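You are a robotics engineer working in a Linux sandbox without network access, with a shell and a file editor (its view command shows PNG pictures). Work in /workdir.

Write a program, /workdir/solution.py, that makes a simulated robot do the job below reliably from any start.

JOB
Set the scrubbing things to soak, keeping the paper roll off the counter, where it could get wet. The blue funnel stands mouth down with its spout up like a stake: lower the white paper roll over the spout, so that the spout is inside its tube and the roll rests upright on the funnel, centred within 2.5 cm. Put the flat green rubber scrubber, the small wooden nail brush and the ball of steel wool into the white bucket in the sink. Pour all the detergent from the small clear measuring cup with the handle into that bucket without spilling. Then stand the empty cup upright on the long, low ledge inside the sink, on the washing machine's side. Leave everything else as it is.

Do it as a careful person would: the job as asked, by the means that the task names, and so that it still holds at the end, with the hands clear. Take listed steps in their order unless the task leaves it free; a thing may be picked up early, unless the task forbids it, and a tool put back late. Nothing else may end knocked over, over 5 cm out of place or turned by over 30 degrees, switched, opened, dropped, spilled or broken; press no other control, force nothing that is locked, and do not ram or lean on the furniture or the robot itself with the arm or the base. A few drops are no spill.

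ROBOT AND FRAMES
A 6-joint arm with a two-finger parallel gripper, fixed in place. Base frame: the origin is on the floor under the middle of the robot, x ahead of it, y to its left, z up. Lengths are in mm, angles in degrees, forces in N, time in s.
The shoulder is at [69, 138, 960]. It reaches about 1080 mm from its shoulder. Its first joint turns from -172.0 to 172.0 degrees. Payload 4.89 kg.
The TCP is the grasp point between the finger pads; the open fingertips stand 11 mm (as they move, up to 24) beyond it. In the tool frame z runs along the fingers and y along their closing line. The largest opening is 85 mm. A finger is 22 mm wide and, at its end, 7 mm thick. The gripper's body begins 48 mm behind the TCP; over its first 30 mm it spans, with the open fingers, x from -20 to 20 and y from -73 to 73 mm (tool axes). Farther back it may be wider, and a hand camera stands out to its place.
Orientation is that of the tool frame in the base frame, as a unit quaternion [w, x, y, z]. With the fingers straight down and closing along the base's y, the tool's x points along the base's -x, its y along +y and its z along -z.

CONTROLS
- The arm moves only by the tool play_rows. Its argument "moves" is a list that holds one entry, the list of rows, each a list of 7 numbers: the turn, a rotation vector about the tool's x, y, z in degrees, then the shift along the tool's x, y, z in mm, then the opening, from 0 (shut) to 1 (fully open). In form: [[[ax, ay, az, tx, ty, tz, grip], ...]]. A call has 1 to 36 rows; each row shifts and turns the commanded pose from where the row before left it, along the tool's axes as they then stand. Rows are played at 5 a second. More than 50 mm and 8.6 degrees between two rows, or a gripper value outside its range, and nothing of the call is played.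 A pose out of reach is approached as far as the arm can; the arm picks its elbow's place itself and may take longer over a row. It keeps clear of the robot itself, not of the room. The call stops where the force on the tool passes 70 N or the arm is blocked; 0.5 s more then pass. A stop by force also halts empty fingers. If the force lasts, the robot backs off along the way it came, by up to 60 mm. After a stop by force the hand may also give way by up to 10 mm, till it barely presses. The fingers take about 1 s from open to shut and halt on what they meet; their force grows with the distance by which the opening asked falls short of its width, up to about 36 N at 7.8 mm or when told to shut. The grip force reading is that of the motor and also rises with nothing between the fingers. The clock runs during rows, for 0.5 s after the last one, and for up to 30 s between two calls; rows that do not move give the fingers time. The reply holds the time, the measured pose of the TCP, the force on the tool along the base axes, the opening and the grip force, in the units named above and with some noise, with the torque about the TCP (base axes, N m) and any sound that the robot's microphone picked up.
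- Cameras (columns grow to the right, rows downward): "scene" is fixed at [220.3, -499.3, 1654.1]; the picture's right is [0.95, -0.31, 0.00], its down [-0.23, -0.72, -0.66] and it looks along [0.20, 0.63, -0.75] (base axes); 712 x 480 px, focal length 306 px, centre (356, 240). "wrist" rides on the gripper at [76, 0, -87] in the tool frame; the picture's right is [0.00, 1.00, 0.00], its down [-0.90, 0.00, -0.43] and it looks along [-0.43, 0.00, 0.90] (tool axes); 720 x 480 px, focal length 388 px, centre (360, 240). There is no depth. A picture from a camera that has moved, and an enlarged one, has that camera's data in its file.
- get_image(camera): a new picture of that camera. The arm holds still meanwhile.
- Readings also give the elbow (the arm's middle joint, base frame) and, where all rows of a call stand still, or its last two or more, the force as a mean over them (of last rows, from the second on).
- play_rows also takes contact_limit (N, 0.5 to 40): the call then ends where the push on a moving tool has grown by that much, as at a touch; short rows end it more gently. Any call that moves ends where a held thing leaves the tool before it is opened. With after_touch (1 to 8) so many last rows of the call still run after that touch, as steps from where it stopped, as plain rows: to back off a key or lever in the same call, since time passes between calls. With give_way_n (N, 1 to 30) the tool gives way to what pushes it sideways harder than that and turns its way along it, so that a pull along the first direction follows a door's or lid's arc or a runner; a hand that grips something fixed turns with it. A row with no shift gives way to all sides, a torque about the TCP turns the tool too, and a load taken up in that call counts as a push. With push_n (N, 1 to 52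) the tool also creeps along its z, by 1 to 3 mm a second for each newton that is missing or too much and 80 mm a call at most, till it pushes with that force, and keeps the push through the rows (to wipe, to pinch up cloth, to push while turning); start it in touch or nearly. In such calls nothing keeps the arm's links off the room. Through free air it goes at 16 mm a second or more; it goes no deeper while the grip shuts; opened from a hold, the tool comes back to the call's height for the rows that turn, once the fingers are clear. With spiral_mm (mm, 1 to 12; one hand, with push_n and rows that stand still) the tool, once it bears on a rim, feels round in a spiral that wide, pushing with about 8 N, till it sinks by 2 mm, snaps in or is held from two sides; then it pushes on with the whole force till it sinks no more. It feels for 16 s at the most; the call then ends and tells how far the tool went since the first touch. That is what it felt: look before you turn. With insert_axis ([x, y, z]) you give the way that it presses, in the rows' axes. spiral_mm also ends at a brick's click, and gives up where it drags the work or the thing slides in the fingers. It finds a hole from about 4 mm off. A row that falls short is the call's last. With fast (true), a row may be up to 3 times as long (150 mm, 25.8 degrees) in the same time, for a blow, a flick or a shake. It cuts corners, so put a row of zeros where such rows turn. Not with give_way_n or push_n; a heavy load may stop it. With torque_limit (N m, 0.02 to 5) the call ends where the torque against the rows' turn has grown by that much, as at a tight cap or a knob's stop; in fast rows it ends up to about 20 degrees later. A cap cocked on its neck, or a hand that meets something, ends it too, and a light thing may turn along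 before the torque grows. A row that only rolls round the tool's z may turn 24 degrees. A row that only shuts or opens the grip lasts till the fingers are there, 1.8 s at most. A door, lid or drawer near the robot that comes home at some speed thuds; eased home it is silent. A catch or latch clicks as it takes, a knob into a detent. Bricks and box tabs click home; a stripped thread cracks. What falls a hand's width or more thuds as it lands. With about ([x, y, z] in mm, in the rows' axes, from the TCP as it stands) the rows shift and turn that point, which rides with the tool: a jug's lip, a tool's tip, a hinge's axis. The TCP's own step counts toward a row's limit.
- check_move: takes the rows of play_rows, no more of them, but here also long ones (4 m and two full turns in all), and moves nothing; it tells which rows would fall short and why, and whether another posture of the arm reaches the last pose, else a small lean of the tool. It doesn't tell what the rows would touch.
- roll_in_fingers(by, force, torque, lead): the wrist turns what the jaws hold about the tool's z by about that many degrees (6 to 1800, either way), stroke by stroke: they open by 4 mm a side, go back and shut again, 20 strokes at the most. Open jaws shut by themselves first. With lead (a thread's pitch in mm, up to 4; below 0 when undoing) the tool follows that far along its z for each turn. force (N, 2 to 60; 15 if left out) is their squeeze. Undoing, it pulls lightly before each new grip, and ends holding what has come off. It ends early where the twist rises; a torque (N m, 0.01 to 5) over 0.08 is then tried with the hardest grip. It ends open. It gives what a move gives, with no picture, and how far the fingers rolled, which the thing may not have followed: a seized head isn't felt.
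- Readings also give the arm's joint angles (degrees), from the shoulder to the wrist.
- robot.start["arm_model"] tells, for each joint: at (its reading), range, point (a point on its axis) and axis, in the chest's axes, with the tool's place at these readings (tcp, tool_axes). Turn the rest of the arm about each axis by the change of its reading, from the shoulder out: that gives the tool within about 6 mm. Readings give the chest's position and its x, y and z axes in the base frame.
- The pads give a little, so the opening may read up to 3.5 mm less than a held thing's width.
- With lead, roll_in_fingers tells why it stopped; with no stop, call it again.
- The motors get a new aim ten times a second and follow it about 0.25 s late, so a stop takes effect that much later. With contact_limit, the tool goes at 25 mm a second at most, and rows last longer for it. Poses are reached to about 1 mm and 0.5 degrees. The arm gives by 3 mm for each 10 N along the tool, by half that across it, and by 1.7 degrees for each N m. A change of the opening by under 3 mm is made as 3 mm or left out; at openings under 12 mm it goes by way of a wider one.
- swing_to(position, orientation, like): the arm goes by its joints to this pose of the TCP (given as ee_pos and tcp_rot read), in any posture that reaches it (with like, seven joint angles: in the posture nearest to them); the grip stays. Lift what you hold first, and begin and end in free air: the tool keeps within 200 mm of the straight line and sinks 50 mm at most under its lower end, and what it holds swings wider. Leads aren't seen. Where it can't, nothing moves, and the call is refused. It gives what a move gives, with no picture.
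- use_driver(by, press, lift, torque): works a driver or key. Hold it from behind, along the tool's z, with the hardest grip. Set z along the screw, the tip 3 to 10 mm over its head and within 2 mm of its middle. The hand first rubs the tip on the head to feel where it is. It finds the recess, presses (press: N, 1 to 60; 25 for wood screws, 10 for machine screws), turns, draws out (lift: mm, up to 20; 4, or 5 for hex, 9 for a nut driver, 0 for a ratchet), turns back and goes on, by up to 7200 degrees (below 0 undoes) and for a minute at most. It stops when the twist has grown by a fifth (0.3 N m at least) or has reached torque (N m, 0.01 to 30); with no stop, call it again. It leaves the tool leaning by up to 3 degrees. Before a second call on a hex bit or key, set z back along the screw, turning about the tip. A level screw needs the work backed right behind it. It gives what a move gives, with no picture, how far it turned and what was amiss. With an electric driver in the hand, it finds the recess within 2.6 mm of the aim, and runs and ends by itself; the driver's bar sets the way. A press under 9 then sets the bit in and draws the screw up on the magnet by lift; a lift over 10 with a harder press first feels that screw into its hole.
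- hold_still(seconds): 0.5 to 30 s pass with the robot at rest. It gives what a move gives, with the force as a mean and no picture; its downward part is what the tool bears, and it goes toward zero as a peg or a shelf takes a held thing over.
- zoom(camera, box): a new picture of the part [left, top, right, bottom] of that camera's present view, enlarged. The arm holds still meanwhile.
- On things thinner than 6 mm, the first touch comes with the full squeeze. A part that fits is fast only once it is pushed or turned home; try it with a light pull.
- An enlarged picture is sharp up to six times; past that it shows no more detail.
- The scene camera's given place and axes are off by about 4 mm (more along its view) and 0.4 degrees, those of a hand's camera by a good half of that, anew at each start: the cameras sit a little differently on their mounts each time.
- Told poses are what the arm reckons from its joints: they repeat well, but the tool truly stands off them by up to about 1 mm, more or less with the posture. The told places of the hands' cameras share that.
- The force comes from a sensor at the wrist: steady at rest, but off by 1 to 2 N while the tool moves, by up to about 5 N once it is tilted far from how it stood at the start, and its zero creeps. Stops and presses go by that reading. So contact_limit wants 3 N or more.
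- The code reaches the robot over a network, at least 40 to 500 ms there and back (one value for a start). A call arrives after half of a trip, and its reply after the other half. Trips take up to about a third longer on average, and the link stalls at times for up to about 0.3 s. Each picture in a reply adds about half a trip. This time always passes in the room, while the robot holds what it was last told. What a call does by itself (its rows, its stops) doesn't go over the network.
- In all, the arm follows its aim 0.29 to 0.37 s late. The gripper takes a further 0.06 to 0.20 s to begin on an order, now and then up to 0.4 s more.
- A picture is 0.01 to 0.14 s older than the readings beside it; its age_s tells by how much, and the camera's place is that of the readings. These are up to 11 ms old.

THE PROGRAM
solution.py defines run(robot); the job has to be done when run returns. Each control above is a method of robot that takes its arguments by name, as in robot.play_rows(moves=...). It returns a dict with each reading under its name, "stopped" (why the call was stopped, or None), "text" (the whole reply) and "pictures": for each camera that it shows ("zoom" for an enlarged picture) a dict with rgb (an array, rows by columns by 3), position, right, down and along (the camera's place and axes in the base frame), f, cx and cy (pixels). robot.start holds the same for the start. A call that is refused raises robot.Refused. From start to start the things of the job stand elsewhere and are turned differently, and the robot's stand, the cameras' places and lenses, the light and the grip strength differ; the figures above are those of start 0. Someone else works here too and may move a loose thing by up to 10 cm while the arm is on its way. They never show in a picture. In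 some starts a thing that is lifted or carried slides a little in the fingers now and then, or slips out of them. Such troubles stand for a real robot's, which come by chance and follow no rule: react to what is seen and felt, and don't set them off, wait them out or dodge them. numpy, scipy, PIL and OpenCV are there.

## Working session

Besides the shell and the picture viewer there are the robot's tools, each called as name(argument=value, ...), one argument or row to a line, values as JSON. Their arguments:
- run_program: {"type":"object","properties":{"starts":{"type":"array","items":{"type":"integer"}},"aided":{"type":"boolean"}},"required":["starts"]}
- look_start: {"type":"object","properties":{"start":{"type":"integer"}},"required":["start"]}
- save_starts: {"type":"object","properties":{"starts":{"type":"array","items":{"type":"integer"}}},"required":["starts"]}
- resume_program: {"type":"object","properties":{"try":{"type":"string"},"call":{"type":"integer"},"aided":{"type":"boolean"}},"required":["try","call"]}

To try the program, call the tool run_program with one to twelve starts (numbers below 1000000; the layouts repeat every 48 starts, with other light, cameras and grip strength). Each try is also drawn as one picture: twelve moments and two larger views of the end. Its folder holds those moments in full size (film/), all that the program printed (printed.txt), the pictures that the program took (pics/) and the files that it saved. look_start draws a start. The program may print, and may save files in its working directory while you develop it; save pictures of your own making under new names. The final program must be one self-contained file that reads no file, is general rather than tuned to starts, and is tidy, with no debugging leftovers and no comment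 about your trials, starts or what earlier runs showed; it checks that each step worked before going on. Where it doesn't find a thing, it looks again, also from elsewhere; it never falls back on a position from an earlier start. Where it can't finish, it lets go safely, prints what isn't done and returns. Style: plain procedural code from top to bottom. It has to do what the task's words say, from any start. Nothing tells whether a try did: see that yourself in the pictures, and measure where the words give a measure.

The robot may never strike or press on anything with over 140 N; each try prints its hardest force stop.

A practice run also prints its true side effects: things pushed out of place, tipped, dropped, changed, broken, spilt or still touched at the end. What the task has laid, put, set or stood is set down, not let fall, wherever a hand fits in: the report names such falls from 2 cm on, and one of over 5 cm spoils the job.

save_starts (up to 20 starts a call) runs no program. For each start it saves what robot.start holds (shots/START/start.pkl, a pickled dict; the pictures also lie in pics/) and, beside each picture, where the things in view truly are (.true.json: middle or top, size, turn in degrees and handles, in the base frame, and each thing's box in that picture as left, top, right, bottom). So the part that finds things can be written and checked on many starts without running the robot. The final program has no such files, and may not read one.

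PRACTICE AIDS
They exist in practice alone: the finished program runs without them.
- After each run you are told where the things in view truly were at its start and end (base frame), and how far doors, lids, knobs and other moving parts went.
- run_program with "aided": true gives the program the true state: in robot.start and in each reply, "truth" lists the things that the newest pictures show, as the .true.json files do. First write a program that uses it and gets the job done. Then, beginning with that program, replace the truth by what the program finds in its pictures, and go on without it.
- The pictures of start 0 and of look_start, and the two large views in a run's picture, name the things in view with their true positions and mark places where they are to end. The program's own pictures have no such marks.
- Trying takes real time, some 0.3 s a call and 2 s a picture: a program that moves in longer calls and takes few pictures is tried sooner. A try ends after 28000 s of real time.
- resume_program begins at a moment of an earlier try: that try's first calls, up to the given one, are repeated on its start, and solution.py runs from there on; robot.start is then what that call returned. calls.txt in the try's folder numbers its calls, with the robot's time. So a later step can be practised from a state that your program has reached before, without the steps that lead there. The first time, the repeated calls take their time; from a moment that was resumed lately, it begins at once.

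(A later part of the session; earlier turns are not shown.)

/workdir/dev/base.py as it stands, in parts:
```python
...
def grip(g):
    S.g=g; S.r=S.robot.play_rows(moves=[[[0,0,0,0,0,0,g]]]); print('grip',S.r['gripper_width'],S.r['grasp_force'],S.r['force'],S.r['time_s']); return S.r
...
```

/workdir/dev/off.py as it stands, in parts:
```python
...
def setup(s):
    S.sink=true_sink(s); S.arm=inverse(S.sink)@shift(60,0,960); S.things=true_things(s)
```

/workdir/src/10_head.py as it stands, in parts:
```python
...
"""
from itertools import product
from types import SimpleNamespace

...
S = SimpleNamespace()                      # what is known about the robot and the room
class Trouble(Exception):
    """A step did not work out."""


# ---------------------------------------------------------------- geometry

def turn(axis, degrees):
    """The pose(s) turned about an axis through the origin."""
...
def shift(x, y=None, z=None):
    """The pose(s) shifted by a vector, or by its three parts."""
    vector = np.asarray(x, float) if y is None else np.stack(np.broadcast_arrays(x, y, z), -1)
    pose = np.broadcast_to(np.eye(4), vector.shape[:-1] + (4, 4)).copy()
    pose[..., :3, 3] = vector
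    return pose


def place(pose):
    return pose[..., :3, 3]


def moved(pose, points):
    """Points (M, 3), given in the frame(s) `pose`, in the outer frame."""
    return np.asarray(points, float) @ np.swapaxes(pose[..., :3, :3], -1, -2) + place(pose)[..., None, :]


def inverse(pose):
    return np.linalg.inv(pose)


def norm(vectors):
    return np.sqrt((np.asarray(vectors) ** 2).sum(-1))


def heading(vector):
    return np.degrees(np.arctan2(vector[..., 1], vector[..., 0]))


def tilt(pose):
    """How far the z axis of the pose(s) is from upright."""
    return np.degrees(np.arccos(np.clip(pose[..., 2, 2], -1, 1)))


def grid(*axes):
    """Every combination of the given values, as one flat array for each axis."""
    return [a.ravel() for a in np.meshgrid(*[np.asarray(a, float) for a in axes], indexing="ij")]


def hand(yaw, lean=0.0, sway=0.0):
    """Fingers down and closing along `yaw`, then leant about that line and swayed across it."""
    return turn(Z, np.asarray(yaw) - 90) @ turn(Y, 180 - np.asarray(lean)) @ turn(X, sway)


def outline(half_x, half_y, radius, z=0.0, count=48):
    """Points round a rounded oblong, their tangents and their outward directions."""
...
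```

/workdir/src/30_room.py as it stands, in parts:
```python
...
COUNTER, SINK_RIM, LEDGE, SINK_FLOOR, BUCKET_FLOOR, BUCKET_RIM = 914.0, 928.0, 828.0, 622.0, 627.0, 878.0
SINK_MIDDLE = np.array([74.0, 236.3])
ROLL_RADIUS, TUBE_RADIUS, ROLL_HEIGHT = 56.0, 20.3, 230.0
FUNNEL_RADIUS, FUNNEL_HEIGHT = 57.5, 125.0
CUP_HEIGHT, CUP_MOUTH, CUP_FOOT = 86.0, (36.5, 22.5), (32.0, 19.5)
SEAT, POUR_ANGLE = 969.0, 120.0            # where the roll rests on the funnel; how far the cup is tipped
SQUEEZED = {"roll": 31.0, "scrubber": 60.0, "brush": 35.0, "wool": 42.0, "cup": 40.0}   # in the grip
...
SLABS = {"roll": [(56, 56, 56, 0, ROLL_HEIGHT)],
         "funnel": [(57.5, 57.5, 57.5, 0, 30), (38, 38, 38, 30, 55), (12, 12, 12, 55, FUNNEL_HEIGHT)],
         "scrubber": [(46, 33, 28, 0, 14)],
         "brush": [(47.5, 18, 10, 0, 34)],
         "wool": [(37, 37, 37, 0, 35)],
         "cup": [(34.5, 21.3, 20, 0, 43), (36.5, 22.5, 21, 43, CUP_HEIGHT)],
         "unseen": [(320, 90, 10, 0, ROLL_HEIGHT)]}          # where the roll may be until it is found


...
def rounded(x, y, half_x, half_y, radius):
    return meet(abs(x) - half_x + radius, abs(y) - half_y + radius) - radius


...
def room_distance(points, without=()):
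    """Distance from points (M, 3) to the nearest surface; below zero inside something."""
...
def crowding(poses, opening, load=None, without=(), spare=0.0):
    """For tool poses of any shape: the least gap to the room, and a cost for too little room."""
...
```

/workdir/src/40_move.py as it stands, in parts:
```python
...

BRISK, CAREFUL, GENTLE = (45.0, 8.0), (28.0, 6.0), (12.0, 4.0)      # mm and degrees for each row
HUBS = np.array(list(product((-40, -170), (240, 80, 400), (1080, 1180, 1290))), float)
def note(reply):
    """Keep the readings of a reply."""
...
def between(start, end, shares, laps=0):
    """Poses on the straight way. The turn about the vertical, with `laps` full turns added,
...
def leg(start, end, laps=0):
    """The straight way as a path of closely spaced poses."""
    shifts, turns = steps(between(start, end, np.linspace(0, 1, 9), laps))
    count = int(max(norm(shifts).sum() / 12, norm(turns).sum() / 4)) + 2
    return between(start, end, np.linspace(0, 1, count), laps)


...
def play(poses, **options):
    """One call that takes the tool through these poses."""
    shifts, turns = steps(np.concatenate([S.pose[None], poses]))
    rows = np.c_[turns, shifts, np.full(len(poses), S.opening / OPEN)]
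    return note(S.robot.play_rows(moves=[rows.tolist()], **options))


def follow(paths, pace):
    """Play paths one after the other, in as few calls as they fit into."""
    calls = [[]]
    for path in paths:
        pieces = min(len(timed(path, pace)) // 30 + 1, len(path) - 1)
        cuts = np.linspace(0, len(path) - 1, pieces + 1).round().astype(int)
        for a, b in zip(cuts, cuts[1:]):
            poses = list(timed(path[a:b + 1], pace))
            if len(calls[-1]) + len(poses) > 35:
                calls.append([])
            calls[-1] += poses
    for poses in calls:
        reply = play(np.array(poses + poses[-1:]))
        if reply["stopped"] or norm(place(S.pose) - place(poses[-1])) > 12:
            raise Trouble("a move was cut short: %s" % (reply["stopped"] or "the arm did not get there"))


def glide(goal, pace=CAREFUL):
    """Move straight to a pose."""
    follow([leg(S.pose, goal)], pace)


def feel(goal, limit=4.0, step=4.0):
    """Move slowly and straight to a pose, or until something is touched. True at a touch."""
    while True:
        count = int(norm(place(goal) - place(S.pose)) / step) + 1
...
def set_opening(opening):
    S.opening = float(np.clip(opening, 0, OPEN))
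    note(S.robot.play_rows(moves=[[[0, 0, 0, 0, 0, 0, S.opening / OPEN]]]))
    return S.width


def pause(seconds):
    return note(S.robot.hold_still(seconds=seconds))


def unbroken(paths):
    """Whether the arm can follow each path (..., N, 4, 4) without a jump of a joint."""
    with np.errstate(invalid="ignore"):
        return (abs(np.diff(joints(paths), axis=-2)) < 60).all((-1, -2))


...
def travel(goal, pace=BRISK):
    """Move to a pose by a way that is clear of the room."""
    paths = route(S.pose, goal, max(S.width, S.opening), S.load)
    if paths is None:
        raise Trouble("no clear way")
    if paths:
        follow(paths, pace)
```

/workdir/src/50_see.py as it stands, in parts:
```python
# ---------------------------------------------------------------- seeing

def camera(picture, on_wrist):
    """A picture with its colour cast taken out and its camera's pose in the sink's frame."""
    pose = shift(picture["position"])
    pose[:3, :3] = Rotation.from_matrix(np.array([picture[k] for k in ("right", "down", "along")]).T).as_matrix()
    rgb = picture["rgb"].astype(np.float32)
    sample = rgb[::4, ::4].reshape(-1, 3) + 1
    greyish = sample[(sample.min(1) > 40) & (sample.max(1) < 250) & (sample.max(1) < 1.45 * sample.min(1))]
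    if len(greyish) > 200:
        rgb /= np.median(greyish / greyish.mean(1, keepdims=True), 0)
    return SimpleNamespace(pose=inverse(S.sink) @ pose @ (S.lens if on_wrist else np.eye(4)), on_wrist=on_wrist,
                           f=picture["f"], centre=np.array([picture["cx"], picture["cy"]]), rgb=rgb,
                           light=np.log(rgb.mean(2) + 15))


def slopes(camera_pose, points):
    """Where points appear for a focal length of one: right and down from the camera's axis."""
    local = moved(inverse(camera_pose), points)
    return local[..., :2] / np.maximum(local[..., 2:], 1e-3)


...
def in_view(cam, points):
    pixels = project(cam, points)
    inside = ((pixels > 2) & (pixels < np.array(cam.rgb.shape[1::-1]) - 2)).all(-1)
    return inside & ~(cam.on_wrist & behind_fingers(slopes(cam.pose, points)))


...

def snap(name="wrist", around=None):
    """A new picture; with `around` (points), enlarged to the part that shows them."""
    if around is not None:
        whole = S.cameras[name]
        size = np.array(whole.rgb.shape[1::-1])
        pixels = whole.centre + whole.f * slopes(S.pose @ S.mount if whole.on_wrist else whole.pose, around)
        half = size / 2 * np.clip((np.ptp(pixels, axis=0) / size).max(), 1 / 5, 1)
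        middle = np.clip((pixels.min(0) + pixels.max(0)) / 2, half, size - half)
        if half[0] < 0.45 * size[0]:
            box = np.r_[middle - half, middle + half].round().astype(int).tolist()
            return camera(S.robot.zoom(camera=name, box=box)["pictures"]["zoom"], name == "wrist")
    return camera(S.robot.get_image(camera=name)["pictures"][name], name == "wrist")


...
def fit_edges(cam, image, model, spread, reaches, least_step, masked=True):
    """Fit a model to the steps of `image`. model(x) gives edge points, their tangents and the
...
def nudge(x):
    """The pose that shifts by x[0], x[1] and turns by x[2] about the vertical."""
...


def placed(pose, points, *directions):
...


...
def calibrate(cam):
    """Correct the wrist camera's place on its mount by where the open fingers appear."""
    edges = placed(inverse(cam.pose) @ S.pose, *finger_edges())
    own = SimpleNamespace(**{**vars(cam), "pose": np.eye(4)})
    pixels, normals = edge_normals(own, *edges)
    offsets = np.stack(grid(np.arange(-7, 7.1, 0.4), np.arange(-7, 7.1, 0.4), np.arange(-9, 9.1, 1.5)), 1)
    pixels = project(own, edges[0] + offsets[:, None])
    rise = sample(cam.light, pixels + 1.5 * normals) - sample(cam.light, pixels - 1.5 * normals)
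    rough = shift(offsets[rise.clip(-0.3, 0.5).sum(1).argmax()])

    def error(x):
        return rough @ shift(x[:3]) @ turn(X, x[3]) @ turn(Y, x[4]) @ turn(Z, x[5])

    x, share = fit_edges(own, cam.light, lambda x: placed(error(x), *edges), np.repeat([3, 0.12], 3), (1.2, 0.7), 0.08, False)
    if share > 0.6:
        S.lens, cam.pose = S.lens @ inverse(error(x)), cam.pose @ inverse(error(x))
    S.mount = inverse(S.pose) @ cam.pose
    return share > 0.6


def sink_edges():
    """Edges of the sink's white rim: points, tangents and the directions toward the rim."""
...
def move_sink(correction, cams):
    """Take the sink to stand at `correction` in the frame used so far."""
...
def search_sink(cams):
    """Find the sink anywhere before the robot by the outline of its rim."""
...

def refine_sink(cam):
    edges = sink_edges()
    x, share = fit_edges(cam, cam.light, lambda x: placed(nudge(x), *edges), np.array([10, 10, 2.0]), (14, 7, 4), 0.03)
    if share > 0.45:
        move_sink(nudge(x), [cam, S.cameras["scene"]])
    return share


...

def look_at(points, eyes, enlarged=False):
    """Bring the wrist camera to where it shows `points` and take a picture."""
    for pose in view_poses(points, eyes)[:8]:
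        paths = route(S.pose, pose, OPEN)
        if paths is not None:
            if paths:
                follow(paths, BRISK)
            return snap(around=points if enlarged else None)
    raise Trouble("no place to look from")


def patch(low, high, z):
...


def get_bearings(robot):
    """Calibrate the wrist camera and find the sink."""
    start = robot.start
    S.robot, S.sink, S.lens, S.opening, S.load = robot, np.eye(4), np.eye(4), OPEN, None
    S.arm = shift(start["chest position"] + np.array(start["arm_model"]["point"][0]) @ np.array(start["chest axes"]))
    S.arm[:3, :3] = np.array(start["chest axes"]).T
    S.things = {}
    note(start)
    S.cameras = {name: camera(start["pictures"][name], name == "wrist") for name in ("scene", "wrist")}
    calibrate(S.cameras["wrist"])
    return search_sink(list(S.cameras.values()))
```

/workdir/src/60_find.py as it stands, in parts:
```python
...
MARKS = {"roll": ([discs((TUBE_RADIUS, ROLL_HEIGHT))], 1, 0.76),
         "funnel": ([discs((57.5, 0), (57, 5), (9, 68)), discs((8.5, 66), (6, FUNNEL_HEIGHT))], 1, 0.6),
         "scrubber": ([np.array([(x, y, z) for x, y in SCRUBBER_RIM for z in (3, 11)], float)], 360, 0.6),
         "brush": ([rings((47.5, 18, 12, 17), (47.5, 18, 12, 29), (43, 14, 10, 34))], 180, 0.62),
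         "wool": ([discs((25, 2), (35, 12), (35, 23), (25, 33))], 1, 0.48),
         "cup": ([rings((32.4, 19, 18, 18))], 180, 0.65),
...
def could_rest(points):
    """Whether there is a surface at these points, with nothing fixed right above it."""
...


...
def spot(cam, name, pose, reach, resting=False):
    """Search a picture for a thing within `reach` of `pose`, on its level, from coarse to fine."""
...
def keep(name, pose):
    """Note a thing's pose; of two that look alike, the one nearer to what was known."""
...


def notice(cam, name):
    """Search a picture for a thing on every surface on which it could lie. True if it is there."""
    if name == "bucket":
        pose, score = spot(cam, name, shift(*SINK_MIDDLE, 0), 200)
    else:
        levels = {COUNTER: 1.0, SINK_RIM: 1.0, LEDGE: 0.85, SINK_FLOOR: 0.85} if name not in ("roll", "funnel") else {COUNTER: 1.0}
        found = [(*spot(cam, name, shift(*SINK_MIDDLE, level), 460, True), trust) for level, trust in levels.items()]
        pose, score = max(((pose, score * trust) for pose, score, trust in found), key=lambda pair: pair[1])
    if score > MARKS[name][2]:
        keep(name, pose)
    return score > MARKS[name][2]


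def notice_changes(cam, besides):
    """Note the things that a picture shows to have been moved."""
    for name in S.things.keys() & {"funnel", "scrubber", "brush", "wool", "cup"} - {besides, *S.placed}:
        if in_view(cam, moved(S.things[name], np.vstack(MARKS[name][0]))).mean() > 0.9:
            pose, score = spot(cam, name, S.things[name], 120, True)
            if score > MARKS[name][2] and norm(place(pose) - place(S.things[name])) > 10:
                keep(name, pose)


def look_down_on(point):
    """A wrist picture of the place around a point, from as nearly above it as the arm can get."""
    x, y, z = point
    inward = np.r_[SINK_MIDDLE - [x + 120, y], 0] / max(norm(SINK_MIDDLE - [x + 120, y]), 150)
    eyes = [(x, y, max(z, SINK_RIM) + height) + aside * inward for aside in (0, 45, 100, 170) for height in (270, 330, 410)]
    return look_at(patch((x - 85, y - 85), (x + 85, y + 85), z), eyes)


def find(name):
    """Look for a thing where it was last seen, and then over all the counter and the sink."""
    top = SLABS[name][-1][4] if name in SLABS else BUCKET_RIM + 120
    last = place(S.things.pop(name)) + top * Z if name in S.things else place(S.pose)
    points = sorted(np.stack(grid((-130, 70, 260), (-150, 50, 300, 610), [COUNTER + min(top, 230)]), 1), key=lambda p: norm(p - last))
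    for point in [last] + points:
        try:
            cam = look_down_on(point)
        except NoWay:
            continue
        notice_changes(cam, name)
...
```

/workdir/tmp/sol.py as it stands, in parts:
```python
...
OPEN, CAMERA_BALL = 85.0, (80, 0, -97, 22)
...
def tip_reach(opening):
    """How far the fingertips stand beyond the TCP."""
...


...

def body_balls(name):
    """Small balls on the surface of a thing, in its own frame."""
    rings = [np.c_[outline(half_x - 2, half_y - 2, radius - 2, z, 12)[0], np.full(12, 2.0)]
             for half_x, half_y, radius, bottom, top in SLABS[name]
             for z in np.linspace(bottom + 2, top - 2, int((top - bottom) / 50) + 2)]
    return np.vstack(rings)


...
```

```bash
cd /workdir && python3 - <<'EOF'
def edit(p,*pairs):
    s=open(p).read()
    for a,b in pairs:
        assert s.count(a)==1,(p,a,s.count(a)); s=s.replace(a,b)
    open(p,'w').write(s)
edit('src/10_head.py',('''    """A step did not work out."""
''','''    """A step did not work out."""


class NoWay(Trouble):
    """The arm has no clear way to where it should go; nothing has moved."""
'''),("from itertools import product\n","from contextlib import suppress\nfrom itertools import product\n"))
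edit('src/30_room.py',('''         "unseen": [(320, 90, 10, 0, ROLL_HEIGHT)]}          # where the roll may be until it is found
''','''         "unseen": [(320, 90, 10, 0, ROLL_HEIGHT)],          # where the roll may be until it is found
         "berth": [(76, 76, 76, 0, ROLL_HEIGHT + 20)]}       # kept free round the roll on the funnel
'''))
edit('src/40_move.py',('''    return note(S.robot.play_rows(moves=[rows.tolist()], **options))
''','''    reply = note(S.robot.play_rows(moves=[rows.tolist()], **options))
    if S.held and reply["stopped"]:
        pause(0.6)
    if S.held and S.width < 0.5 * SQUEEZED[S.held]:
        name, (x, y, _) = S.held, place(S.pose @ inverse(S.grip))
        S.things[name], S.held, S.load = shift(x, y, COUNTER), None, None
        raise Trouble("the %s slipped out of the fingers" % name)
    return reply
'''),('raise Trouble("no clear way")','raise NoWay("no clear way")'))
edit('src/50_see.py',('raise Trouble("no place to look from")','raise NoWay("no place to look from")'),
('''    return SimpleNamespace(pose=inverse(S.sink) @ pose @ (S.lens if on_wrist else np.eye(4)), on_wrist=on_wrist,
                           f=picture["f"], centre=np.array([picture["cx"], picture["cy"]]), rgb=rgb,
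                           light=np.log(rgb.mean(2) + 15))
''','''    return SimpleNamespace(pose=inverse(S.sink) @ pose @ S.lens[name], on_wrist=name == "wrist", rgb=rgb,
                           light=np.log(rgb.mean(2) + 15), f=picture["f"], centre=np.array([picture["cx"], picture["cy"]]))
'''),("def camera(picture, on_wrist):","def camera(picture, name):"),
('''def snap(name="wrist", around=None):
    """A new picture; with `around` (points), enlarged to the part that shows them."""
    if around is not None:
        whole = S.cameras[name]
        size = np.array(whole.rgb.shape[1::-1])
        pixels = whole.centre + whole.f * slopes(S.pose @ S.mount if whole.on_wrist else whole.pose, around)
        half = size / 2 * np.clip((np.ptp(pixels, axis=0) / size).max(), 1 / 5, 1)
        middle = np.clip((pixels.min(0) + pixels.max(0)) / 2, half, size - half)
        if half[0] < 0.45 * size[0]:
            box = np.r_[middle - half, middle + half].round().astype(int).tolist()
            return camera(S.robot.zoom(camera=name, box=box)["pictures"]["zoom"], name == "wrist")
    return camera(S.robot.get_image(camera=name)["pictures"][name], name == "wrist")
''','''def snap(name="wrist"):
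    return camera(S.robot.get_image(camera=name)["pictures"][name], name)
'''),
('''        S.lens, cam.pose = S.lens @ inverse(error(x)), cam.pose @ inverse(error(x))
''','''        S.lens["wrist"], cam.pose = S.lens["wrist"] @ inverse(error(x)), cam.pose @ inverse(error(x))
'''),('''    S.mount = inverse(S.pose) @ cam.pose
    return share > 0.6
''','''    S.mount = inverse(S.pose) @ cam.pose
'''),
('''def refine_sink(cam):
    edges = sink_edges()
    x, share = fit_edges(cam, cam.light, lambda x: placed(nudge(x), *edges), np.array([10, 10, 2.0]), (14, 7, 4), 0.03)
    if share > 0.45:
        move_sink(nudge(x), [cam, S.cameras["scene"]])
    return share
''','''def sink_offset(cam):
    """Where a picture shows the sink in the frame used so far."""
    edges = sink_edges()
    x, share = fit_edges(cam, cam.light, lambda x: placed(nudge(x), *edges), np.array([10, 10, 2.0]), (14, 7, 4), 0.03)
    return nudge(x * (share > 0.45))
'''),
('''def look_at(points, eyes, enlarged=False):
    """Bring the wrist camera to where it shows `points` and take a picture."""
''','''def look_at(points, eyes):
    """Bring the wrist camera to where it shows `points` and take a picture."""
    open_wide()
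'''),('''            if paths:
                follow(paths, BRISK)
            return snap(around=points if enlarged else None)
''','''            follow(paths, BRISK)
            return snap()
'''))
s=open('src/50_see.py').read(); s=s[:s.index("def get_bearings")]+'''def get_bearings(robot):
    """Calibrate the wrist camera and find the sink."""
    start = robot.start
    S.robot, S.sink, S.lens = robot, np.eye(4), {"scene": np.eye(4), "wrist": np.eye(4)}
    S.opening, S.held, S.load, S.things, S.placed, S.poured = OPEN, None, None, {}, set(), False
    S.arm = shift(start["chest position"] + np.array(start["arm_model"]["point"][0]) @ np.array(start["chest axes"]))
    S.arm[:3, :3] = np.array(start["chest axes"]).T
    note(start)
    cams = [camera(start["pictures"][name], name) for name in ("scene", "wrist")]
    for _ in range(3):
        calibrate(cams[1])
        if search_sink(cams) > SINK_SCORE:
            S.things["unseen"] = shift(60, -150, COUNTER)
            return True
        glide(shift(40 * Z) @ S.pose @ turn(Z, 50))
        cams = [snap("scene"), snap("wrist")]
    return False
'''
s=s.replace('''# ---------------------------------------------------------------- seeing
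''','''# ---------------------------------------------------------------- seeing

SINK_SCORE = 0.3                           # how well the rim must show for the sink to count as found

''')
open('src/50_see.py','w').write(s)
edit('src/40_move.py',('''    for poses in calls:
''','''    for poses in filter(None, calls):
'''),('''    if paths:
        follow(paths, pace)
''','''    follow(paths, pace)


def ways_in(poses, directions, length, count=5):
    """Straight ways (N, count, 4, 4) that come to the poses from `length` along `directions`."""
    return shift(np.asarray(directions)[..., None, :] * np.linspace(length, 0, count)[:, None]) @ poses[:, None]


def back_off(length, pace=CAREFUL):
    """Leave a tight place upward or backward, whichever has more room."""
    directions = np.array([Z, Z - S.pose[:3, 2], -S.pose[:3, 2], 2 * Z - S.pose[:3, 2] + X * -0.8])
    for share in (1, 0.6, 0.3):
        ways = ways_in(np.array([S.pose] * len(directions)), directions / norm(directions)[:, None], share * length, 9)
        cost = crowding(ways[:, :-1], max(S.width, S.opening), S.load)[1].sum(1) + 0.3 * np.arange(len(ways))
        if np.isfinite(cost.min()):
            return glide(ways[cost.argmin(), 0], pace)


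def open_wide():
    """Open the empty hand fully, after backing off if there is no room for that."""
    if S.opening < OPEN:
        if crowding(S.pose[None], OPEN)[0][0] < 3:
            back_off(50)
        set_opening(OPEN)
'''))
s=open('src/60_find.py').read(); s=s[:s.index("def notice(cam, name):")]+'''def notice(cam, name):
    """Search a picture for a thing on every surface on which it could lie. True if it is there."""
    if name == "bucket":
        found = [spot(cam, name, shift(*SINK_MIDDLE, 0), 200)]
    else:
        levels = (COUNTER,) if name in ("roll", "funnel") else (COUNTER, SINK_RIM, LEDGE, SINK_FLOOR)
        found = [spot(cam, name, shift(*SINK_MIDDLE, level), 460, True) for level in levels]
    if name == "roll" and "funnel" in S.things:
        found.append(spot(cam, name, shift(*place(S.things["funnel"])[:2], SEAT), 30))

    def belief(pose, score):                                 # likelier where it was, less likely down in the sink
        stayed = name in S.things and norm(place(pose) - place(S.things[name])) < 6
        return score + 0.15 * stayed - 0.08 * (0 < pose[2, 3] < COUNTER)

    best = max(found, key=lambda pair: belief(*pair))
    if belief(*best) > MARKS[name][2]:
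        keep(name, best[0])
    return belief(*best) > MARKS[name][2]


def notice_changes(cam, besides):
    """Note the other things that a picture shows to have been moved. True if there are any."""
    changed = False
    for name in S.things.keys() & {"funnel", "scrubber", "brush", "wool", "cup"} - S.placed - {besides}:
        if in_view(cam, moved(S.things[name], np.vstack(MARKS[name][0]))).mean() > 0.9:
            pose, score = spot(cam, name, S.things[name], 120, True)
            if score > MARKS[name][2] + 0.05 and norm(place(pose) - place(S.things[name])) > 12:
                keep(name, pose)
                changed = True
    return changed


def look_down_on(point):
    """A wrist picture of the place around a point, from as nearly above it as the arm can get."""
    x, y, z = point
    inward = np.r_[SINK_MIDDLE - [x + 120, y], 0] / max(norm(SINK_MIDDLE - [x + 120, y]), 150)
    eyes = [(x, y, max(z, SINK_RIM) + height) + aside * inward for aside in (0, 45, 100, 170) for height in (250, 320)]
    return look_at(patch((x - 85, y - 85), (x + 85, y + 85), z), eyes)


def look_into_bucket():
    x, y, _ = place(S.things.get("bucket", shift(*SINK_MIDDLE, 0)))
    return look_at(patch((x - 190, y - 200), (x + 190, y + 200), BUCKET_RIM),
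                   [(x + aside, y, z) for z in (1350, 1300) for aside in (-20, -100)])


def find(name):
    """Look for a thing where it was last seen, and then over all the counter and the sink."""
    top = SLABS[name][-1][4] * Z if name in SLABS else 100 * Z
    points = list(np.stack(grid((-130, 70, 260), (-150, 50, 300, 610), [COUNTER]), 1))
    last = [place(S.things[name])] if name in S.things and name != "bucket" else []
    points.sort(key=lambda point: norm(point - (last + [place(S.pose)])[0]))
    for point in [None] * (name == "bucket") + last + points:
        with suppress(NoWay):
            cam = look_into_bucket() if point is None else look_down_on(point + top)
            notice_changes(cam, name)
            if notice(cam, name):
                return
    raise Trouble("the %s is nowhere to be seen" % name)


def has_moved(name):
    """Whether the scene camera shows a thing far from its known place; it is then noted there."""
    pose, score = spot(snap("scene"), name, S.things[name], 120)
    away = score > MARKS[name][2] + 0.1 and norm(place(pose) - place(S.things[name])) > 22
    if away:
        keep(name, pose)
    return away


def survey():
    """Look over both sides of the sink and into it, to place it exactly and to see what is where."""
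    views = {("roll", "funnel"): lambda: look_at(patch((-240, -215), (370, -20), SINK_RIM), [
                 (x, y, z) for z in (1450, 1400) for x, y in ((0, -60), (-80, -40), (-150, 0))]),
             ("bucket",): look_into_bucket,
             ("scrubber", "brush", "wool", "cup"): lambda: look_at(patch((-240, 450), (370, 685), SINK_RIM), [
                 (x, y, z) for z in (1380, 1320) for x, y in ((40, 520), (-40, 480), (-120, 440))])}
    for names, view in views.items():
        with suppress(NoWay):
            cam = view()
            calibrate(cam)
            move_sink(sink_offset(cam), [cam])
            for name in names:
                notice(cam, name)
    scene = snap("scene")
    S.lens["scene"] = S.lens["scene"] @ inverse(scene.pose) @ inverse(sink_offset(scene)) @ scene.pose
    for name in MARKS.keys() - S.things.keys():
        find(name)
'''
open('src/60_find.py','w').write(s)
EOF
cat > src/70_handle.py <<'EOF'
# ---------------------------------------------------------------- taking and setting down

def body_balls(name):
    """Small balls on the surface of a thing, in its own frame."""
    balls = [np.c_[outline(half_x - 2, half_y - 2, radius - 2, z, 12)[0], np.full(12, 2.0)]
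             for half_x, half_y, radius, bottom, top in SLABS[name]
             for z in np.linspace(bottom + 2, top - 2, int((top - bottom) / 50) + 2)]
    return np.vstack(balls)


def load_for(name, grip):
    """The balls of a thing in the frame of a tool that holds it at `grip`."""
    balls = body_balls(name)
    return np.c_[moved(inverse(grip), balls[:, :3]), balls[:, 3]]


def rate(ways, opening, load=None, without=(), bias=0.0, least=0.0, enough=40):
    """The cost of each way; infinite where it is blocked, or where enough better ones are known."""
    bias, cost = bias + np.zeros(len(ways)), np.full(len(ways), np.inf)
    usable = np.flatnonzero(unbroken(ways))
    gap, crowded = crowding(ways[usable, -1], opening, load, without)
    usable = usable[gap >= least][np.argsort((crowded + bias[usable])[gap >= least])]
    for first in range(0, len(usable), 60):
        part = usable[first:first + 60]
        gap, crowded = crowding(ways[part], opening, load, without)
        cost[part] = np.where(gap.min(1) >= least, crowded.max(1) + bias[part], np.inf)
        if np.isfinite(cost).sum() >= enough:
            break
    return cost


def cheapest(cost, count):
    return [i for i in np.argsort(cost)[:count] if np.isfinite(cost[i])]


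def go_to_best(ways, cost, pace=BRISK):
    """Travel to the beginning of the best way that can be got to, and return its index."""
    for i in cheapest(cost, 12):
        with suppress(NoWay):
            travel(ways[i, 0], pace)
            return i
    raise NoWay("no clear way")


def lowest_tip(poses, opening):
    """The lowest corner of the fingertips."""
    corners = np.stack(grid((-11, 11), np.outer((-1, 1), (opening / 2, opening / 2 + 7)).ravel(), [tip_reach(opening)]), 1)
    points = moved(poses, corners)
    return points[np.arange(len(poses)), points[..., 2].argmin(1)]


def roll_grips():
    """Pinches of the roll's wall with one finger in the tube, in the roll's frame."""
    lean, side = grid((0, 12, -12, 24, -24, 35, -35, 45, -45, 55, -55), (1, -1))
    turns, slant, depth = hand(90, lean), np.radians(abs(lean)) + 1e-6, 28 - 0.27 * abs(lean)
    behind, ahead = depth * np.tan(slant), np.minimum(22 * np.cos(slant), depth / np.tan(slant))
    inner = np.sqrt(TUBE_RADIUS ** 2 - (behind + ahead) ** 2 / 4)
    corner = lowest_tip(turns, 39.0)
    middle = corner[:, 0] + np.sign(corner[:, 0] - moved(turns, [[0, 0, tip_reach(39.0)]])[:, 0, 0]) * (behind - ahead) / 2
    grips = shift(-middle, side * (ROLL_RADIUS + inner) / 2, ROLL_HEIGHT - depth - corner[:, 2]) @ turns
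    return SimpleNamespace(grips=grips, opening=ROLL_RADIUS + inner - 11, bias=(lean / 22) ** 2,
                           spins=np.arange(0, 360, 15), widths=(22, 46))


def flat_grips(name):
    """Grips across a low thing with the fingertips just above what it lies on."""
    half_x, half_y = SLABS[name][0][:2]
    ends = (0, -0.4 * half_x, 0.4 * half_x) if name == "brush" else (0,)
    lean, sway, along, across, play = grid(np.arange(-48, 49, 12), (0, -15, 15, -28, 28) if name == "brush" else (0,), ends,
                                           (0, -4, 4, -8, 8), (12, 24))
    opening, turns = np.minimum(2 * half_y + play, OPEN), hand(90, lean, sway)
    pads = moved(turns, [[0, 0, tip_reach(2 * half_y) - 10]])[:, 0]
    low = np.minimum(lowest_tip(turns, SQUEEZED[name])[:, 2], lowest_tip(turns, min(2 * half_y + 24, OPEN))[:, 2])
    grips = shift(along - pads[:, 0], across - pads[:, 1], 2.5 - low) @ turns
    bias = (lean / 30) ** 2 + (sway / 12) ** 2 + abs(along) / 12 + abs(across) / 6
    return SimpleNamespace(grips=grips, opening=opening, bias=bias, spins=np.arange(0, 360, 15 if name == "wool" else 180),
                           widths=(0.6 * SQUEEZED[name], 2 * half_y + 10))


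def cup_width(closing):
    """The width of the cup's mouth along directions in its own frame."""
    return 2 * CUP_MOUTH[1] + 2 * (CUP_MOUTH[0] - CUP_MOUTH[1]) * abs(closing[..., 0])


def cup_grips():
    """Grips across the upper part of the cup, best over its width, with the camera above."""
    lean, depth, yaw = grid(np.arange(0, 71, 10), (20, 34), np.arange(0, 180, 15))
    turns = hand(yaw, lean)
    pads = moved(turns, [[0, 0, 8]])[:, 0]
    grips = shift(-pads + np.c_[0 * depth, 0 * depth, CUP_HEIGHT - depth]) @ turns
    bias = ((lean - 40) / 30) ** 2 + 0.5 * (depth < 30) + 3 * abs(turns[:, 0, 1])
    return SimpleNamespace(grips=grips, opening=np.minimum(cup_width(turns[:, :3, 1]) + 17, OPEN), bias=bias,
                           spins=np.array([0, 180]), widths=(30, 78))


def plan_grasp(name, choice, later=None):
    """Ways onto a thing, their costs, and the grip and opening of each. `later` gives the cost
    of what is to be done with a grip."""
    poses = (S.things[name] @ turn(Z, choice.spins) @ choice.grips[:, None]).reshape(-1, 4, 4)
    index = np.repeat(np.arange(len(choice.grips)), len(choice.spins))
    ways, cost = ways_in(poses, -poses[:, :3, 2], 70), np.full(len(poses), np.inf)
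    for opening in np.unique(choice.opening.round()):
        part = choice.opening.round()[index] == opening
        cost[part] = rate(ways[part], opening, None, ("roll",) * (name == "roll"), choice.bias[index][part], -0.5, 100)
    if later is not None:
        first, total = cost.reshape(len(choice.grips), -1).min(1), np.full(len(choice.grips), np.inf)
        for i in cheapest(first, 40):
            if first[i] < np.min(first + total) - 1:
                total[i] = later(choice.grips[i])
        cost += total[index]
    return ways, cost, choice.grips[index], choice.opening[index]


def draw_out(name):
    """Press the shut fingertips on a thing that is too hemmed in to grip, and draw it into the open."""
    pose, (half_x, half_y, radius, _, top) = S.things[name], SLABS[name][0]
    moves = 45 * turn(Z, np.arange(0, 360, 15))[:, :3, 0]
    rim = moved(pose, outline(half_x, half_y, radius, top)[0])
    room = [room_distance((rim + move * [[[0.5]], [[1]]]).reshape(-1, 3), (name,)).mean() for move in moves]
    move = moves[np.argmax(room * could_rest(place(pose) + moves))]
    yaw, lean = grid(np.arange(0, 360, 15), np.arange(-30, 31, 10))
    turns = hand(yaw, lean)
    poses = shift(place(pose) + (top + 4) * Z - moved(turns, [[0, 0, tip_reach(0)]])[:, 0]) @ turns
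    ways = shift([70 * Z, 35 * Z, 0 * Z, move, move + 70 * Z]) @ poses[:, None]
    way = ways[go_to_best(ways, rate(ways, 0.0, None, (name,), (lean / 20) ** 2, 2))]
    set_opening(0)
    glide(shift(15 * Z) @ way[2])
    if feel(shift(-15 * Z) @ way[2], step=2.0):
        play(between(S.pose, shift(move) @ S.pose, np.arange(1, 16) / 15), push_n=6)
    glide(shift(70 * Z) @ S.pose)


def take(name, choice, later=None):
    """Bring the hand before a thing until a look from there shows it in place; grip it and lift it."""
    for _ in range(6):
        ways, cost, grips, openings = plan_grasp(name, choice, later)
        if name == "brush" and cost.min() > HEMMED_IN:
            draw_out(name)
            find(name)
            continue
        i = go_to_best(ways, cost)
        aimed, cam = S.things[name], snap()
        others_moved = notice_changes(cam, name)
        if not notice(cam, name):
            find(name)
            continue
        change = S.things[name] @ inverse(aimed)
        if not others_moved and norm(place(S.things[name]) - place(aimed)) < 5 and abs(heading(change[:3, 0])) < 7:
            break
    else:
        raise Trouble("the hand cannot be set on the %s" % name)
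    way = change @ ways[i]
    set_opening(openings[i])
    glide(way[1], GENTLE)
    if feel(way[-1]) and norm(place(S.pose) - place(way[-1])) > 5:
        raise Trouble("the fingers met something on their way to the %s" % name)
    if not choice.widths[0] < set_opening(0) < choice.widths[1]:
        raise Trouble("the %s is not between the fingers" % name)
    S.held, S.grip, S.load, S.taken_at = name, grips[i], load_for(name, grips[i]), way[-1]
    del S.things[name]
    back_off(100 if name == "roll" else 60, GENTLE)


def let_go():
    """Open the fingers just clear of the held thing, and note where it is."""
    name, S.held, S.load = S.held, None, None
    S.things[name] = S.pose @ inverse(S.grip)
    set_opening(2 * SLABS[name][0][1] + 9 if name == "wool" else S.width + (22 if name == "roll" else 13))


def set_down(way):
    """Go down a way and on until the held thing touches. Returns how far above the way's end it did."""
    direction = (place(way[-1]) - place(way[0])) / norm(place(way[-1]) - place(way[0]))
    glide(shift(-50 * direction) @ way[-1])
    if not feel(shift(30 * direction) @ way[-1], step=2.0):
        glide(way[0])
        raise Trouble("the %s found nothing to rest on" % S.held)
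    return S.pose[2, 3] - way[-1, 2, 3]


def put_back():
    """Set the held thing down where it was taken from."""
    way = ways_in(S.taken_at[None], Z, 100 if S.held == "roll" else 60)[0]
    travel(way[0], CAREFUL)
    set_down(way)
    let_go()
    glide(S.pose @ shift(0, 0, -70), GENTLE)


def go_over(name, plan, pace):
    """Carry the held thing to the beginning of its best way onto or into another, and return that way."""
    for _ in range(3):
        ways, cost = plan(S.grip)
        way = ways[go_to_best(ways, cost, pace)]
        if not has_moved(name):
            return way
    raise Trouble("the %s keeps moving" % name)


EOF
cat > src/80_steps.py <<'EOF'
# ---------------------------------------------------------------- the steps of the job

def funnel_ways(grip):
    """Ways that lower the roll over the spout, and their costs."""
    poses = shift(*place(S.things["funnel"])[:2], SEAT) @ turn(Z, np.arange(0, 360, 10)) @ grip
    ways = ways_in(poses, Z, COUNTER + FUNNEL_HEIGHT + 26 - SEAT)
    return ways, rate(ways, 60.0, None, ("funnel", "roll"), least=2)


def roll_is_seated():
    """Whether the roll was last seen at the height of its seat, over the funnel's spout."""
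    return all(name in S.things for name in ("roll", "funnel")) and S.things["roll"][2, 3] > SEAT - 20


def stand_roll():
    if not roll_is_seated():
        find("funnel")
    find("roll")
    take("roll", roll_grips(), lambda grip: funnel_ways(grip)[1].min())
    way = go_over("funnel", funnel_ways, CAREFUL)
    if not feel(shift(-25 * Z) @ way[-1], step=3.0) or S.pose[2, 3] - way[-1, 2, 3] > 35:
        glide(way[0], GENTLE)
        raise Trouble("the roll did not go down onto the funnel")
    log("roll touch", S.pose[2, 3] - way[-1, 2, 3])
    let_go()
    glide(S.pose @ shift(0, 0, -70), GENTLE)
    open_wide()
    if not notice(snap(), "roll"):
        find("roll")
    log("roll off", place(S.things["roll"]) - place(S.things["funnel"]))
    if not roll_is_seated() or norm(place(S.things["roll"] - S.things["funnel"])[:2]) > 24:
        raise Trouble("the roll does not stand upright on the funnel")
    S.things["berth"] = S.things["roll"]
    S.placed |= {"roll", "funnel"}


def bucket_ways(grip):
    """Ways that bring the held thing to the floor of the bucket, and their costs."""
    u, v, yaw, lean, sway = grid((-70, -35, 0, 35, 70), (-35, 0, 35), np.arange(0, 360, 30), (-24, -12, 0, 12, 24), (-12, 0, 12))
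    turns = hand(yaw, lean, sway)
    load, tips = moved(turns, S.load[:, :3]), lowest_tip(turns, S.width)
    spots = moved(S.things["bucket"], np.c_[u, v, 0 * u])
    height = BUCKET_FLOOR + 4 - np.minimum(load[..., 2].min(1) - 2, tips[:, 2])
    poses = shift(np.c_[spots[:, :2] - load.mean(1)[:, :2], height]) @ turns
    directions = Z - poses[:, :3, 2]
    ways = ways_in(poses, directions / norm(directions)[:, None], 350, 8)
    bias = (tilt(turns @ inverse(grip)) / 20) ** 2 + (S.held != "wool") * (3 - norm(np.c_[u, v]) / 26)
    soaking = S.placed & {"scrubber", "brush", "wool"}
    for name in soaking:
        bias += 12 * np.maximum(1 - norm(spots[:, :2] - place(S.things[name])[:2]) / 90, 0)
    return ways, rate(ways, 2 * SLABS[S.held][0][1] + 10, S.load, soaking, bias, least=2)


def in_bucket(pose):
    x, y, z = place(inverse(S.things["bucket"]) @ pose)
    return z < BUCKET_RIM - 100 and rounded(x, y, 140, 103, 50) < 0


def soak(name):
    find(name)
    if not in_bucket(S.things[name]):
        take(name, flat_grips(name))
        way = go_over("bucket", bucket_ways, BRISK)
        height = set_down(way)
        log(name, "touch", height)
        let_go()
        glide(way[0])
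        cam = look_into_bucket()
        notice(cam, "bucket")
        pose, score = spot(cam, name, shift(*place(S.things[name])[:2], BUCKET_FLOOR), 60)
        log(name, "in bucket", score, place(pose) - place(S.things[name]))
        if score < 0.25 or not in_bucket(pose):
            raise Trouble("the %s cannot be seen in the bucket" % name)
        keep(name, pose)
    S.placed.add(name)


def pouring_ways(grip):
    """Ways that tip the cup about the closing line over the bucket, and their costs."""
    yaw, side, height, v = grid(np.arange(0, 360, 15), (1, -1), (910, 950, 990, 1030, 1070), (-25, 0, 25))
    axis = grip[:3, 1]
    forward = np.cross(axis, Z)
    lips = side[:, None] * forward * cup_width(forward) / 2 + CUP_HEIGHT * Z
    spots = moved(S.things["bucket"], np.c_[0 * v, v, height])
    ways = (shift(spots) @ turn(Z, yaw))[:, None] @ turn(axis, side[:, None] * np.linspace(0, POUR_ANGLE, 7)) @ (shift(-lips) @ grip)[:, None]
    away = (grip[:3, 2] @ forward) * side > -0.05              # the stream must not run toward the hand
    bias = (height - 910) / 60 + abs(v) / 50
    return ways[away], rate(ways[away], cup_width(axis), load_for("cup", grip), ("cup",), bias[away], 5, 15)


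def ledge_ways(grip):
    """Ways that lower the cup upright onto the ledge, and their costs."""
    x, y, yaw = grid((0, -40, 40), (2, 8, 14), np.arange(0, 360, 15))
    ways = ways_in(shift(x, y, LEDGE + 4) @ turn(Z, yaw) @ grip, Z, 130, 6)
    overhang = np.maximum(y + np.hypot(*(CUP_FOOT * np.c_[np.sin(np.radians(yaw)), np.cos(np.radians(yaw))]).T) - 33, 0)
    opening = min(cup_width(grip[:3, 1]) + 13, OPEN)
    return ways, rate(ways, opening, load_for("cup", grip), ("cup",), overhang / 3 + abs(x) / 60 + y / 14, 2, 15)


def pour():
    find("cup")
    take("cup", cup_grips(), lambda grip: pouring_ways(grip)[1].min() + ledge_ways(grip)[1].min())
    way = go_over("bucket", pouring_ways, CAREFUL)
    path = np.concatenate([leg(a, b)[:-1] for a, b in zip(way, way[1:])] + [way[-1:]])
    for seconds in (3, 8):
        try:
            follow([path], POURING)
            pause(seconds)
        finally:
            reached = norm((path - S.pose)[:, :3, 2]).argmin()
            follow([path[max(reached, 1)::-1]], GENTLE)
        score = spot(snap(), "cup", S.pose @ inverse(S.grip), 8)[1]
        log("cup left", score)
        if score < 0.4:
            S.poured = True
            return
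    raise Trouble("there is still detergent in the cup")


def stand_cup():
    if S.held != "cup":
        raise Trouble("the emptied cup is not in the hand")
    ways, cost = ledge_ways(S.grip)
    way = ways[go_to_best(ways, cost, CAREFUL)]
    height = set_down(way)
    log("cup touch", height)
    if height > 30:
        glide(way[0])
        raise Trouble("the cup met something above the ledge")
    let_go()
    back_off(130, GENTLE)
    log("cup picture", look_down_on(place(S.things["cup"]) + CUP_HEIGHT * Z).f)


def free_hand():
    """After trouble: put back what is held, or else open the fingers and back away."""
    if S.held:
        back_off(30, GENTLE)
        put_back()
    else:
        set_opening(max(S.opening, S.width + 12))
        back_off(60, GENTLE)


def attempt(step, *arguments):
    """Do a step, starting it afresh after trouble. True if it worked."""
    for _ in range(4):
        try:
            step(*arguments)
            return True
        except (Trouble, S.robot.Refused) as trouble:
            print("trouble:", trouble)
        if not (S.held and S.poured):
            with suppress(Trouble, S.robot.Refused):
                free_hand()
    return False


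def run(robot):
    steps = {"look the sink over": (survey,),
             "stand the roll on the funnel": (stand_roll,),
             "put the scrubber into the bucket": (soak, "scrubber"),
             "put the nail brush into the bucket": (soak, "brush"),
             "put the steel wool into the bucket": (soak, "wool"),
             "pour the detergent into the bucket": (pour,),
             "stand the cup on the ledge": (stand_cup,)}
    if not get_bearings(robot):
        print("not done: anything, for the sink cannot be seen")
        return
    for text, step in steps.items():
        if not attempt(*step):
            print("not done:", text)
    with suppress(Trouble):
        if S.held:
            put_back()
        travel(shift(-60, 280, 1250) @ hand(90))
EOF
sed -i 's/^BRISK, CAREFUL, GENTLE = (45.0, 8.0), (28.0, 6.0), (12.0, 4.0)      # mm/BRISK, CAREFUL, GENTLE, POURING = (45.0, 8.0), (28.0, 6.0), (12.0, 4.0), (8.0, 2.5)    # mm/' src/40_move.py
sed -i 's/^def body_balls(name):/HEMMED_IN = 9.0                            # the cost of a grasp from which the brush is drawn out first\n\n\ndef body_balls(name):/' src/70_handle.py
cat > src/05_log.py <<'EOF'
def log(*a):
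    import numpy as np
    print('  .',*[np.round(x,2 if abs(x)<1.01 else 0) if isinstance(x,(float,np.floating)) else np.round(x).astype(int) if isinstance(x,np.ndarray) else x for x in a])
EOF
cat > dev/t8.py <<'EOF'
from off import *
S.pose=None
for s in map(int,sys.argv[1:]) if len(sys.argv)>1 else range(36):
    setup(s); S.placed=set(); t=time.time(); out=[str(s)]
    def show(name,choice,later=None):
        ways,cost,grips,op=plan_grasp(name,choice,later); i=cost.argmin()
        if not np.isfinite(cost[i]): out.append(name+' NONE!!!'); return None
        g=crowding(ways[i],op[i],None,('roll',)*(name=='roll'))[0].min()
        out.append('%s c%.1f g%.0f t%.0f'%(name[:3],cost[i],g,180-tilt(ways[i,-1]))); return grips[i]
    g=show('roll',roll_grips(),lambda grip: funnel_ways(grip)[1].min())
    S.things['berth']=S.things['roll']=shift(*place(S.things['funnel'])[:2],SEAT)
    for n,w in (('scrubber',60),('brush',36),('wool',45)):
        g=show(n,flat_grips(n))
        del S.things[n]
        if g is None: continue
        S.held=n;S.grip=g;S.load=load_for(n,g);S.width=w
        ways,cost=bucket_ways(g); i=cost.argmin(); out[-1]+=' b%.0f'%cost[i]; S.things[n]=ways[i,-1]@inverse(g); S.placed.add(n)
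    g=show('cup',cup_grips(),lambda grip: pouring_ways(grip)[1].min() + ledge_ways(grip)[1].min())
    if g is not None: out[-1]+=' y%.0f p%.1f l%.1f'%(np.degrees(np.arccos(abs(g[0,1]))),pouring_ways(g)[1].min(),ledge_ways(g)[1].min())
    print(' | '.join(out),'%.0fs'%(time.time()-t),flush=True)
EOF
cd dev; export OMP_NUM_THREADS=1; python3 -c "import off"; (python3 t8.py $(seq 0 17) > ../tmp/a.txt &  sleep 1; python3 t8.py $(seq 18 35) > ../tmp/b.txt; wait); cat ../tmp/a.txt ../tmp/b.txt
```

```text
0 | rol c0.0 g89 t0 | scr c1.4 g6 t36 b2 | bru c0.1 g4 t0 b5 | woo c0.0 g5 t0 b6 | cup c4.9 g8 t30 y60 p1.8 l1.1 7s
1 | rol c0.3 g83 t12 | scr c1.4 g6 t36 b2 | bru c0.0 g4 t0 b5 | woo c0.0 g5 t0 b6 | cup c3.1 g8 t40 y60 p0.1 l1.0 3s
2 | rol c0.3 g64 t12 | scr c1.4 g6 t36 b2 | bru c0.0 g4 t0 b7 | woo c0.6 g6 t24 b7 | cup c4.2 g7 t40 y30 p0.0 l1.1 4s
3 | rol c0.3 g43 t12 | scr c1.4 g6 t36 b2 | bru c0.2 g4 t12 b6 | woo c0.1 g5 t0 b6 | cup c3.1 g8 t40 y60 p0.1 l1.0 3s
4 | rol c0.3 g102 t12 | scr c2.3 g6 t24 b1 | bru c0.0 g4 t0 b4 | woo c0.0 g5 t0 b8 | cup c3.7 g8 t40 y45 p0.0 l1.1 4s
5 | rol c0.0 g101 t0 | scr c2.3 g6 t24 b1 | bru c0.0 g4 t0 b4 | woo c0.2 g6 t12 b8 | cup c4.8 g8 t40 y60 p1.8 l1.0 6s
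6 | rol c1.2 g86 t24 | scr c1.4 g6 t36 b2 | bru c3.1 g3 t19 b5 | woo c0.2 g6 t12 b7 | cup c2.5 g8 t40 y90 p0.0 l2.0 5s
7 | rol c0.3 g83 t12 | scr c1.4 g6 t36 b2 | bru c2.5 g3 t28 b4 | woo c0.2 g6 t12 b7 | cup c2.5 g8 t40 y90 p0.0 l2.0 4s
8 | rol c2.5 g88 t35 | scr c1.4 g6 t36 b2 | bru c0.0 g4 t0 b5 | woo c0.2 g6 t12 b7 | cup c2.5 g8 t40 y90 p0.0 l2.0 4s
9 | rol c2.5 g61 t35 | scr c2.3 g6 t24 b3 | bru c0.2 g6 t12 b7 | woo c0.2 g6 t12 b13 | cup c4.5 g8 t30 y45 p1.2 l0.6 6s
10 | rol c0.3 g81 t12 | scr c1.4 g6 t36 b2 | bru c0.0 g4 t0 b5 | woo c0.0 g6 t0 b6 | cup c3.1 g8 t30 y75 p0.7 l1.1 4s
11 | rol c2.5 g30 t35 | scr c1.4 g6 t36 b4 | bru c0.2 g4 t12 b8 | woo c0.0 g6 t0 b16 | cup c2.1 g8 t40 y90 p0.0 l1.6 3s
12 | rol c4.2 g56 t45 | scr c1.6 g6 t36 b2 | bru c9.6 g3 t36 b3 | woo c0.2 g6 t12 b7 | cup c2.1 g8 t40 y90 p0.0 l1.6 3s
13 | rol c0.3 g77 t12 | scr c1.4 g6 t36 b2 | bru c5.1 g3 t28 b4 | woo c0.2 g6 t12 b3 | cup c3.2 g8 t40 y60 p0.2 l1.0 4s
14 | rol c0.0 g82 t0 | scr c1.4 g6 t36 b2 | bru c0.0 g4 t0 b5 | woo c0.6 g6 t24 b8 | cup c4.8 g8 t50 y75 p0.7 l2.7 6s
15 | rol c6.2 g72 t55 | scr c1.4 g6 t36 b2 | bru c0.0 g4 t0 b5 | woo c0.2 g6 t12 b7 | cup c2.5 g8 t40 y90 p0.0 l2.0 4s
16 | rol c0.0 g87 t0 | scr c1.4 g6 t36 b2 | bru c0.0 g4 t0 b5 | woo c0.2 g6 t12 b7 | cup c4.4 g8 t40 y90 p1.8 l2.0 7s
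17 | rol c0.2 g17 t0 | scr c1.4 g6 t36 b2 | bru c0.2 g4 t12 b5 | woo c0.6 g6 t24 b8 | cup c2.3 g8 t40 y90 p0.3 l1.6 3s
18 | rol c2.5 g29 t35 | scr c1.4 g6 t36 b2 | bru c0.0 g4 t0 b5 | woo c0.2 g6 t12 b7 | cup c2.8 g8 t30 y90 p0.7 l1.6 4s
19 | rol c0.0 g88 t0 | scr c4.2 g2 t24 b1 | bru c8.3 g3 t30 b2 | woo c0.2 g6 t12 b8 | cup c4.2 g8 t40 y45 p0.5 l1.1 6s
20 | rol c1.2 g28 t24 | scr c1.4 g6 t36 b3 | brush NONE!!! | woo c0.2 g6 t12 b5 | cup c3.7 g6 t40 y45 p0.0 l1.1 2s
21 | rol c4.2 g72 t45 | scr c1.4 g6 t36 b2 | bru c0.0 g4 t0 b5 | woo c0.0 g5 t0 b6 | cup c4.7 g7 t40 y30 p0.4 l1.2 4s
22 | rol c2.5 g72 t35 | scr c1.4 g6 t36 b2 | bru c7.3 g3 t28 b5 | woo c0.0 g6 t0 b6 | cup c4.6 g7 t40 y30 p0.0 l1.5 6s
23 | rol c1.2 g104 t24 | scr c1.4 g6 t36 b2 | bru c4.7 g3 t19 b3 | woo c0.0 g5 t0 b6 | cup c2.1 g8 t40 y90 p0.0 l1.6 4s
24 | rol c1.2 g21 t24 | scr c1.4 g6 t36 b2 | bru c0.0 g4 t0 b5 | woo c0.3 g6 t12 b7 | cup c2.4 g8 t40 y75 p0.1 l1.1 3s
25 | rol c0.0 g28 t0 | scr c1.4 g6 t36 b2 | bru c0.2 g4 t12 b6 | woo c0.2 g6 t12 b7 | cup c2.5 g8 t40 y90 p0.0 l2.0 4s
26 | rol c2.5 g71 t35 | scr c1.4 g6 t36 b2 | bru c0.2 g4 t12 b5 | woo c0.0 g6 t0 b6 | cup c4.3 g8 t40 y45 p0.1 l1.6 6s
27 | rol c2.5 g35 t35 | scr c1.6 g6 t36 b2 | bru c12.6 g3 t36 b5 | woo c0.0 g5 t0 b7 | cup c2.7 g8 t40 y90 p0.6 l1.6 3s
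28 | rol c0.3 g84 t12 | scr c1.4 g6 t36 b2 | bru c5.0 g3 t28 b3 | woo c0.2 g6 t12 b7 | cup c2.4 g8 t40 y90 p0.4 l1.6 4s
29 | rol c0.0 g79 t0 | scr c1.5 g6 t36 b2 | bru c0.0 g4 t0 b5 | woo c0.6 g6 t24 b8 | cup c3.7 g8 t40 y60 p0.0 l1.7 3s
30 | rol c2.5 g27 t35 | scr c1.4 g6 t36 b2 | bru c9.6 g3 t36 b6 | woo c0.3 g6 t12 b7 | cup c2.1 g8 t40 y90 p0.0 l1.6 3s
31 | rol c1.2 g86 t24 | scr c1.4 g6 t36 b2 | bru c0.2 g4 t12 b5 | woo c0.2 g6 t12 b7 | cup c4.6 g7 t40 y30 p0.4 l1.1 3s
32 | rol c4.2 g59 t45 | scr c4.3 g2 t24 b1 | bru c0.2 g4 t12 b4 | woo c0.0 g6 t0 b8 | cup c3.8 g8 t40 y45 p0.1 l1.1 3s
33 | rol c1.2 g83 t24 | scr c2.3 g6 t24 b1 | bru c0.0 g4 t0 b4 | woo c0.6 g6 t24 b9 | cup c2.9 g8 t40 y75 p0.5 l1.1 3s
34 | rol c0.0 g64 t0 | scr c1.4 g6 t36 b2 | bru c1.0 g4 t12 b6 | woo c0.2 g6 t12 b7 | cup c2.5 g8 t40 y90 p0.0 l2.0 4s
35 | rol c2.5 g89 t35 | scr c1.4 g6 t36 b2 | bru c0.0 g4 t0 b5 | woo c0.2 g6 t12 b7 | cup c3.8 g8 t30 y60 p0.7 l1.1 4s
```

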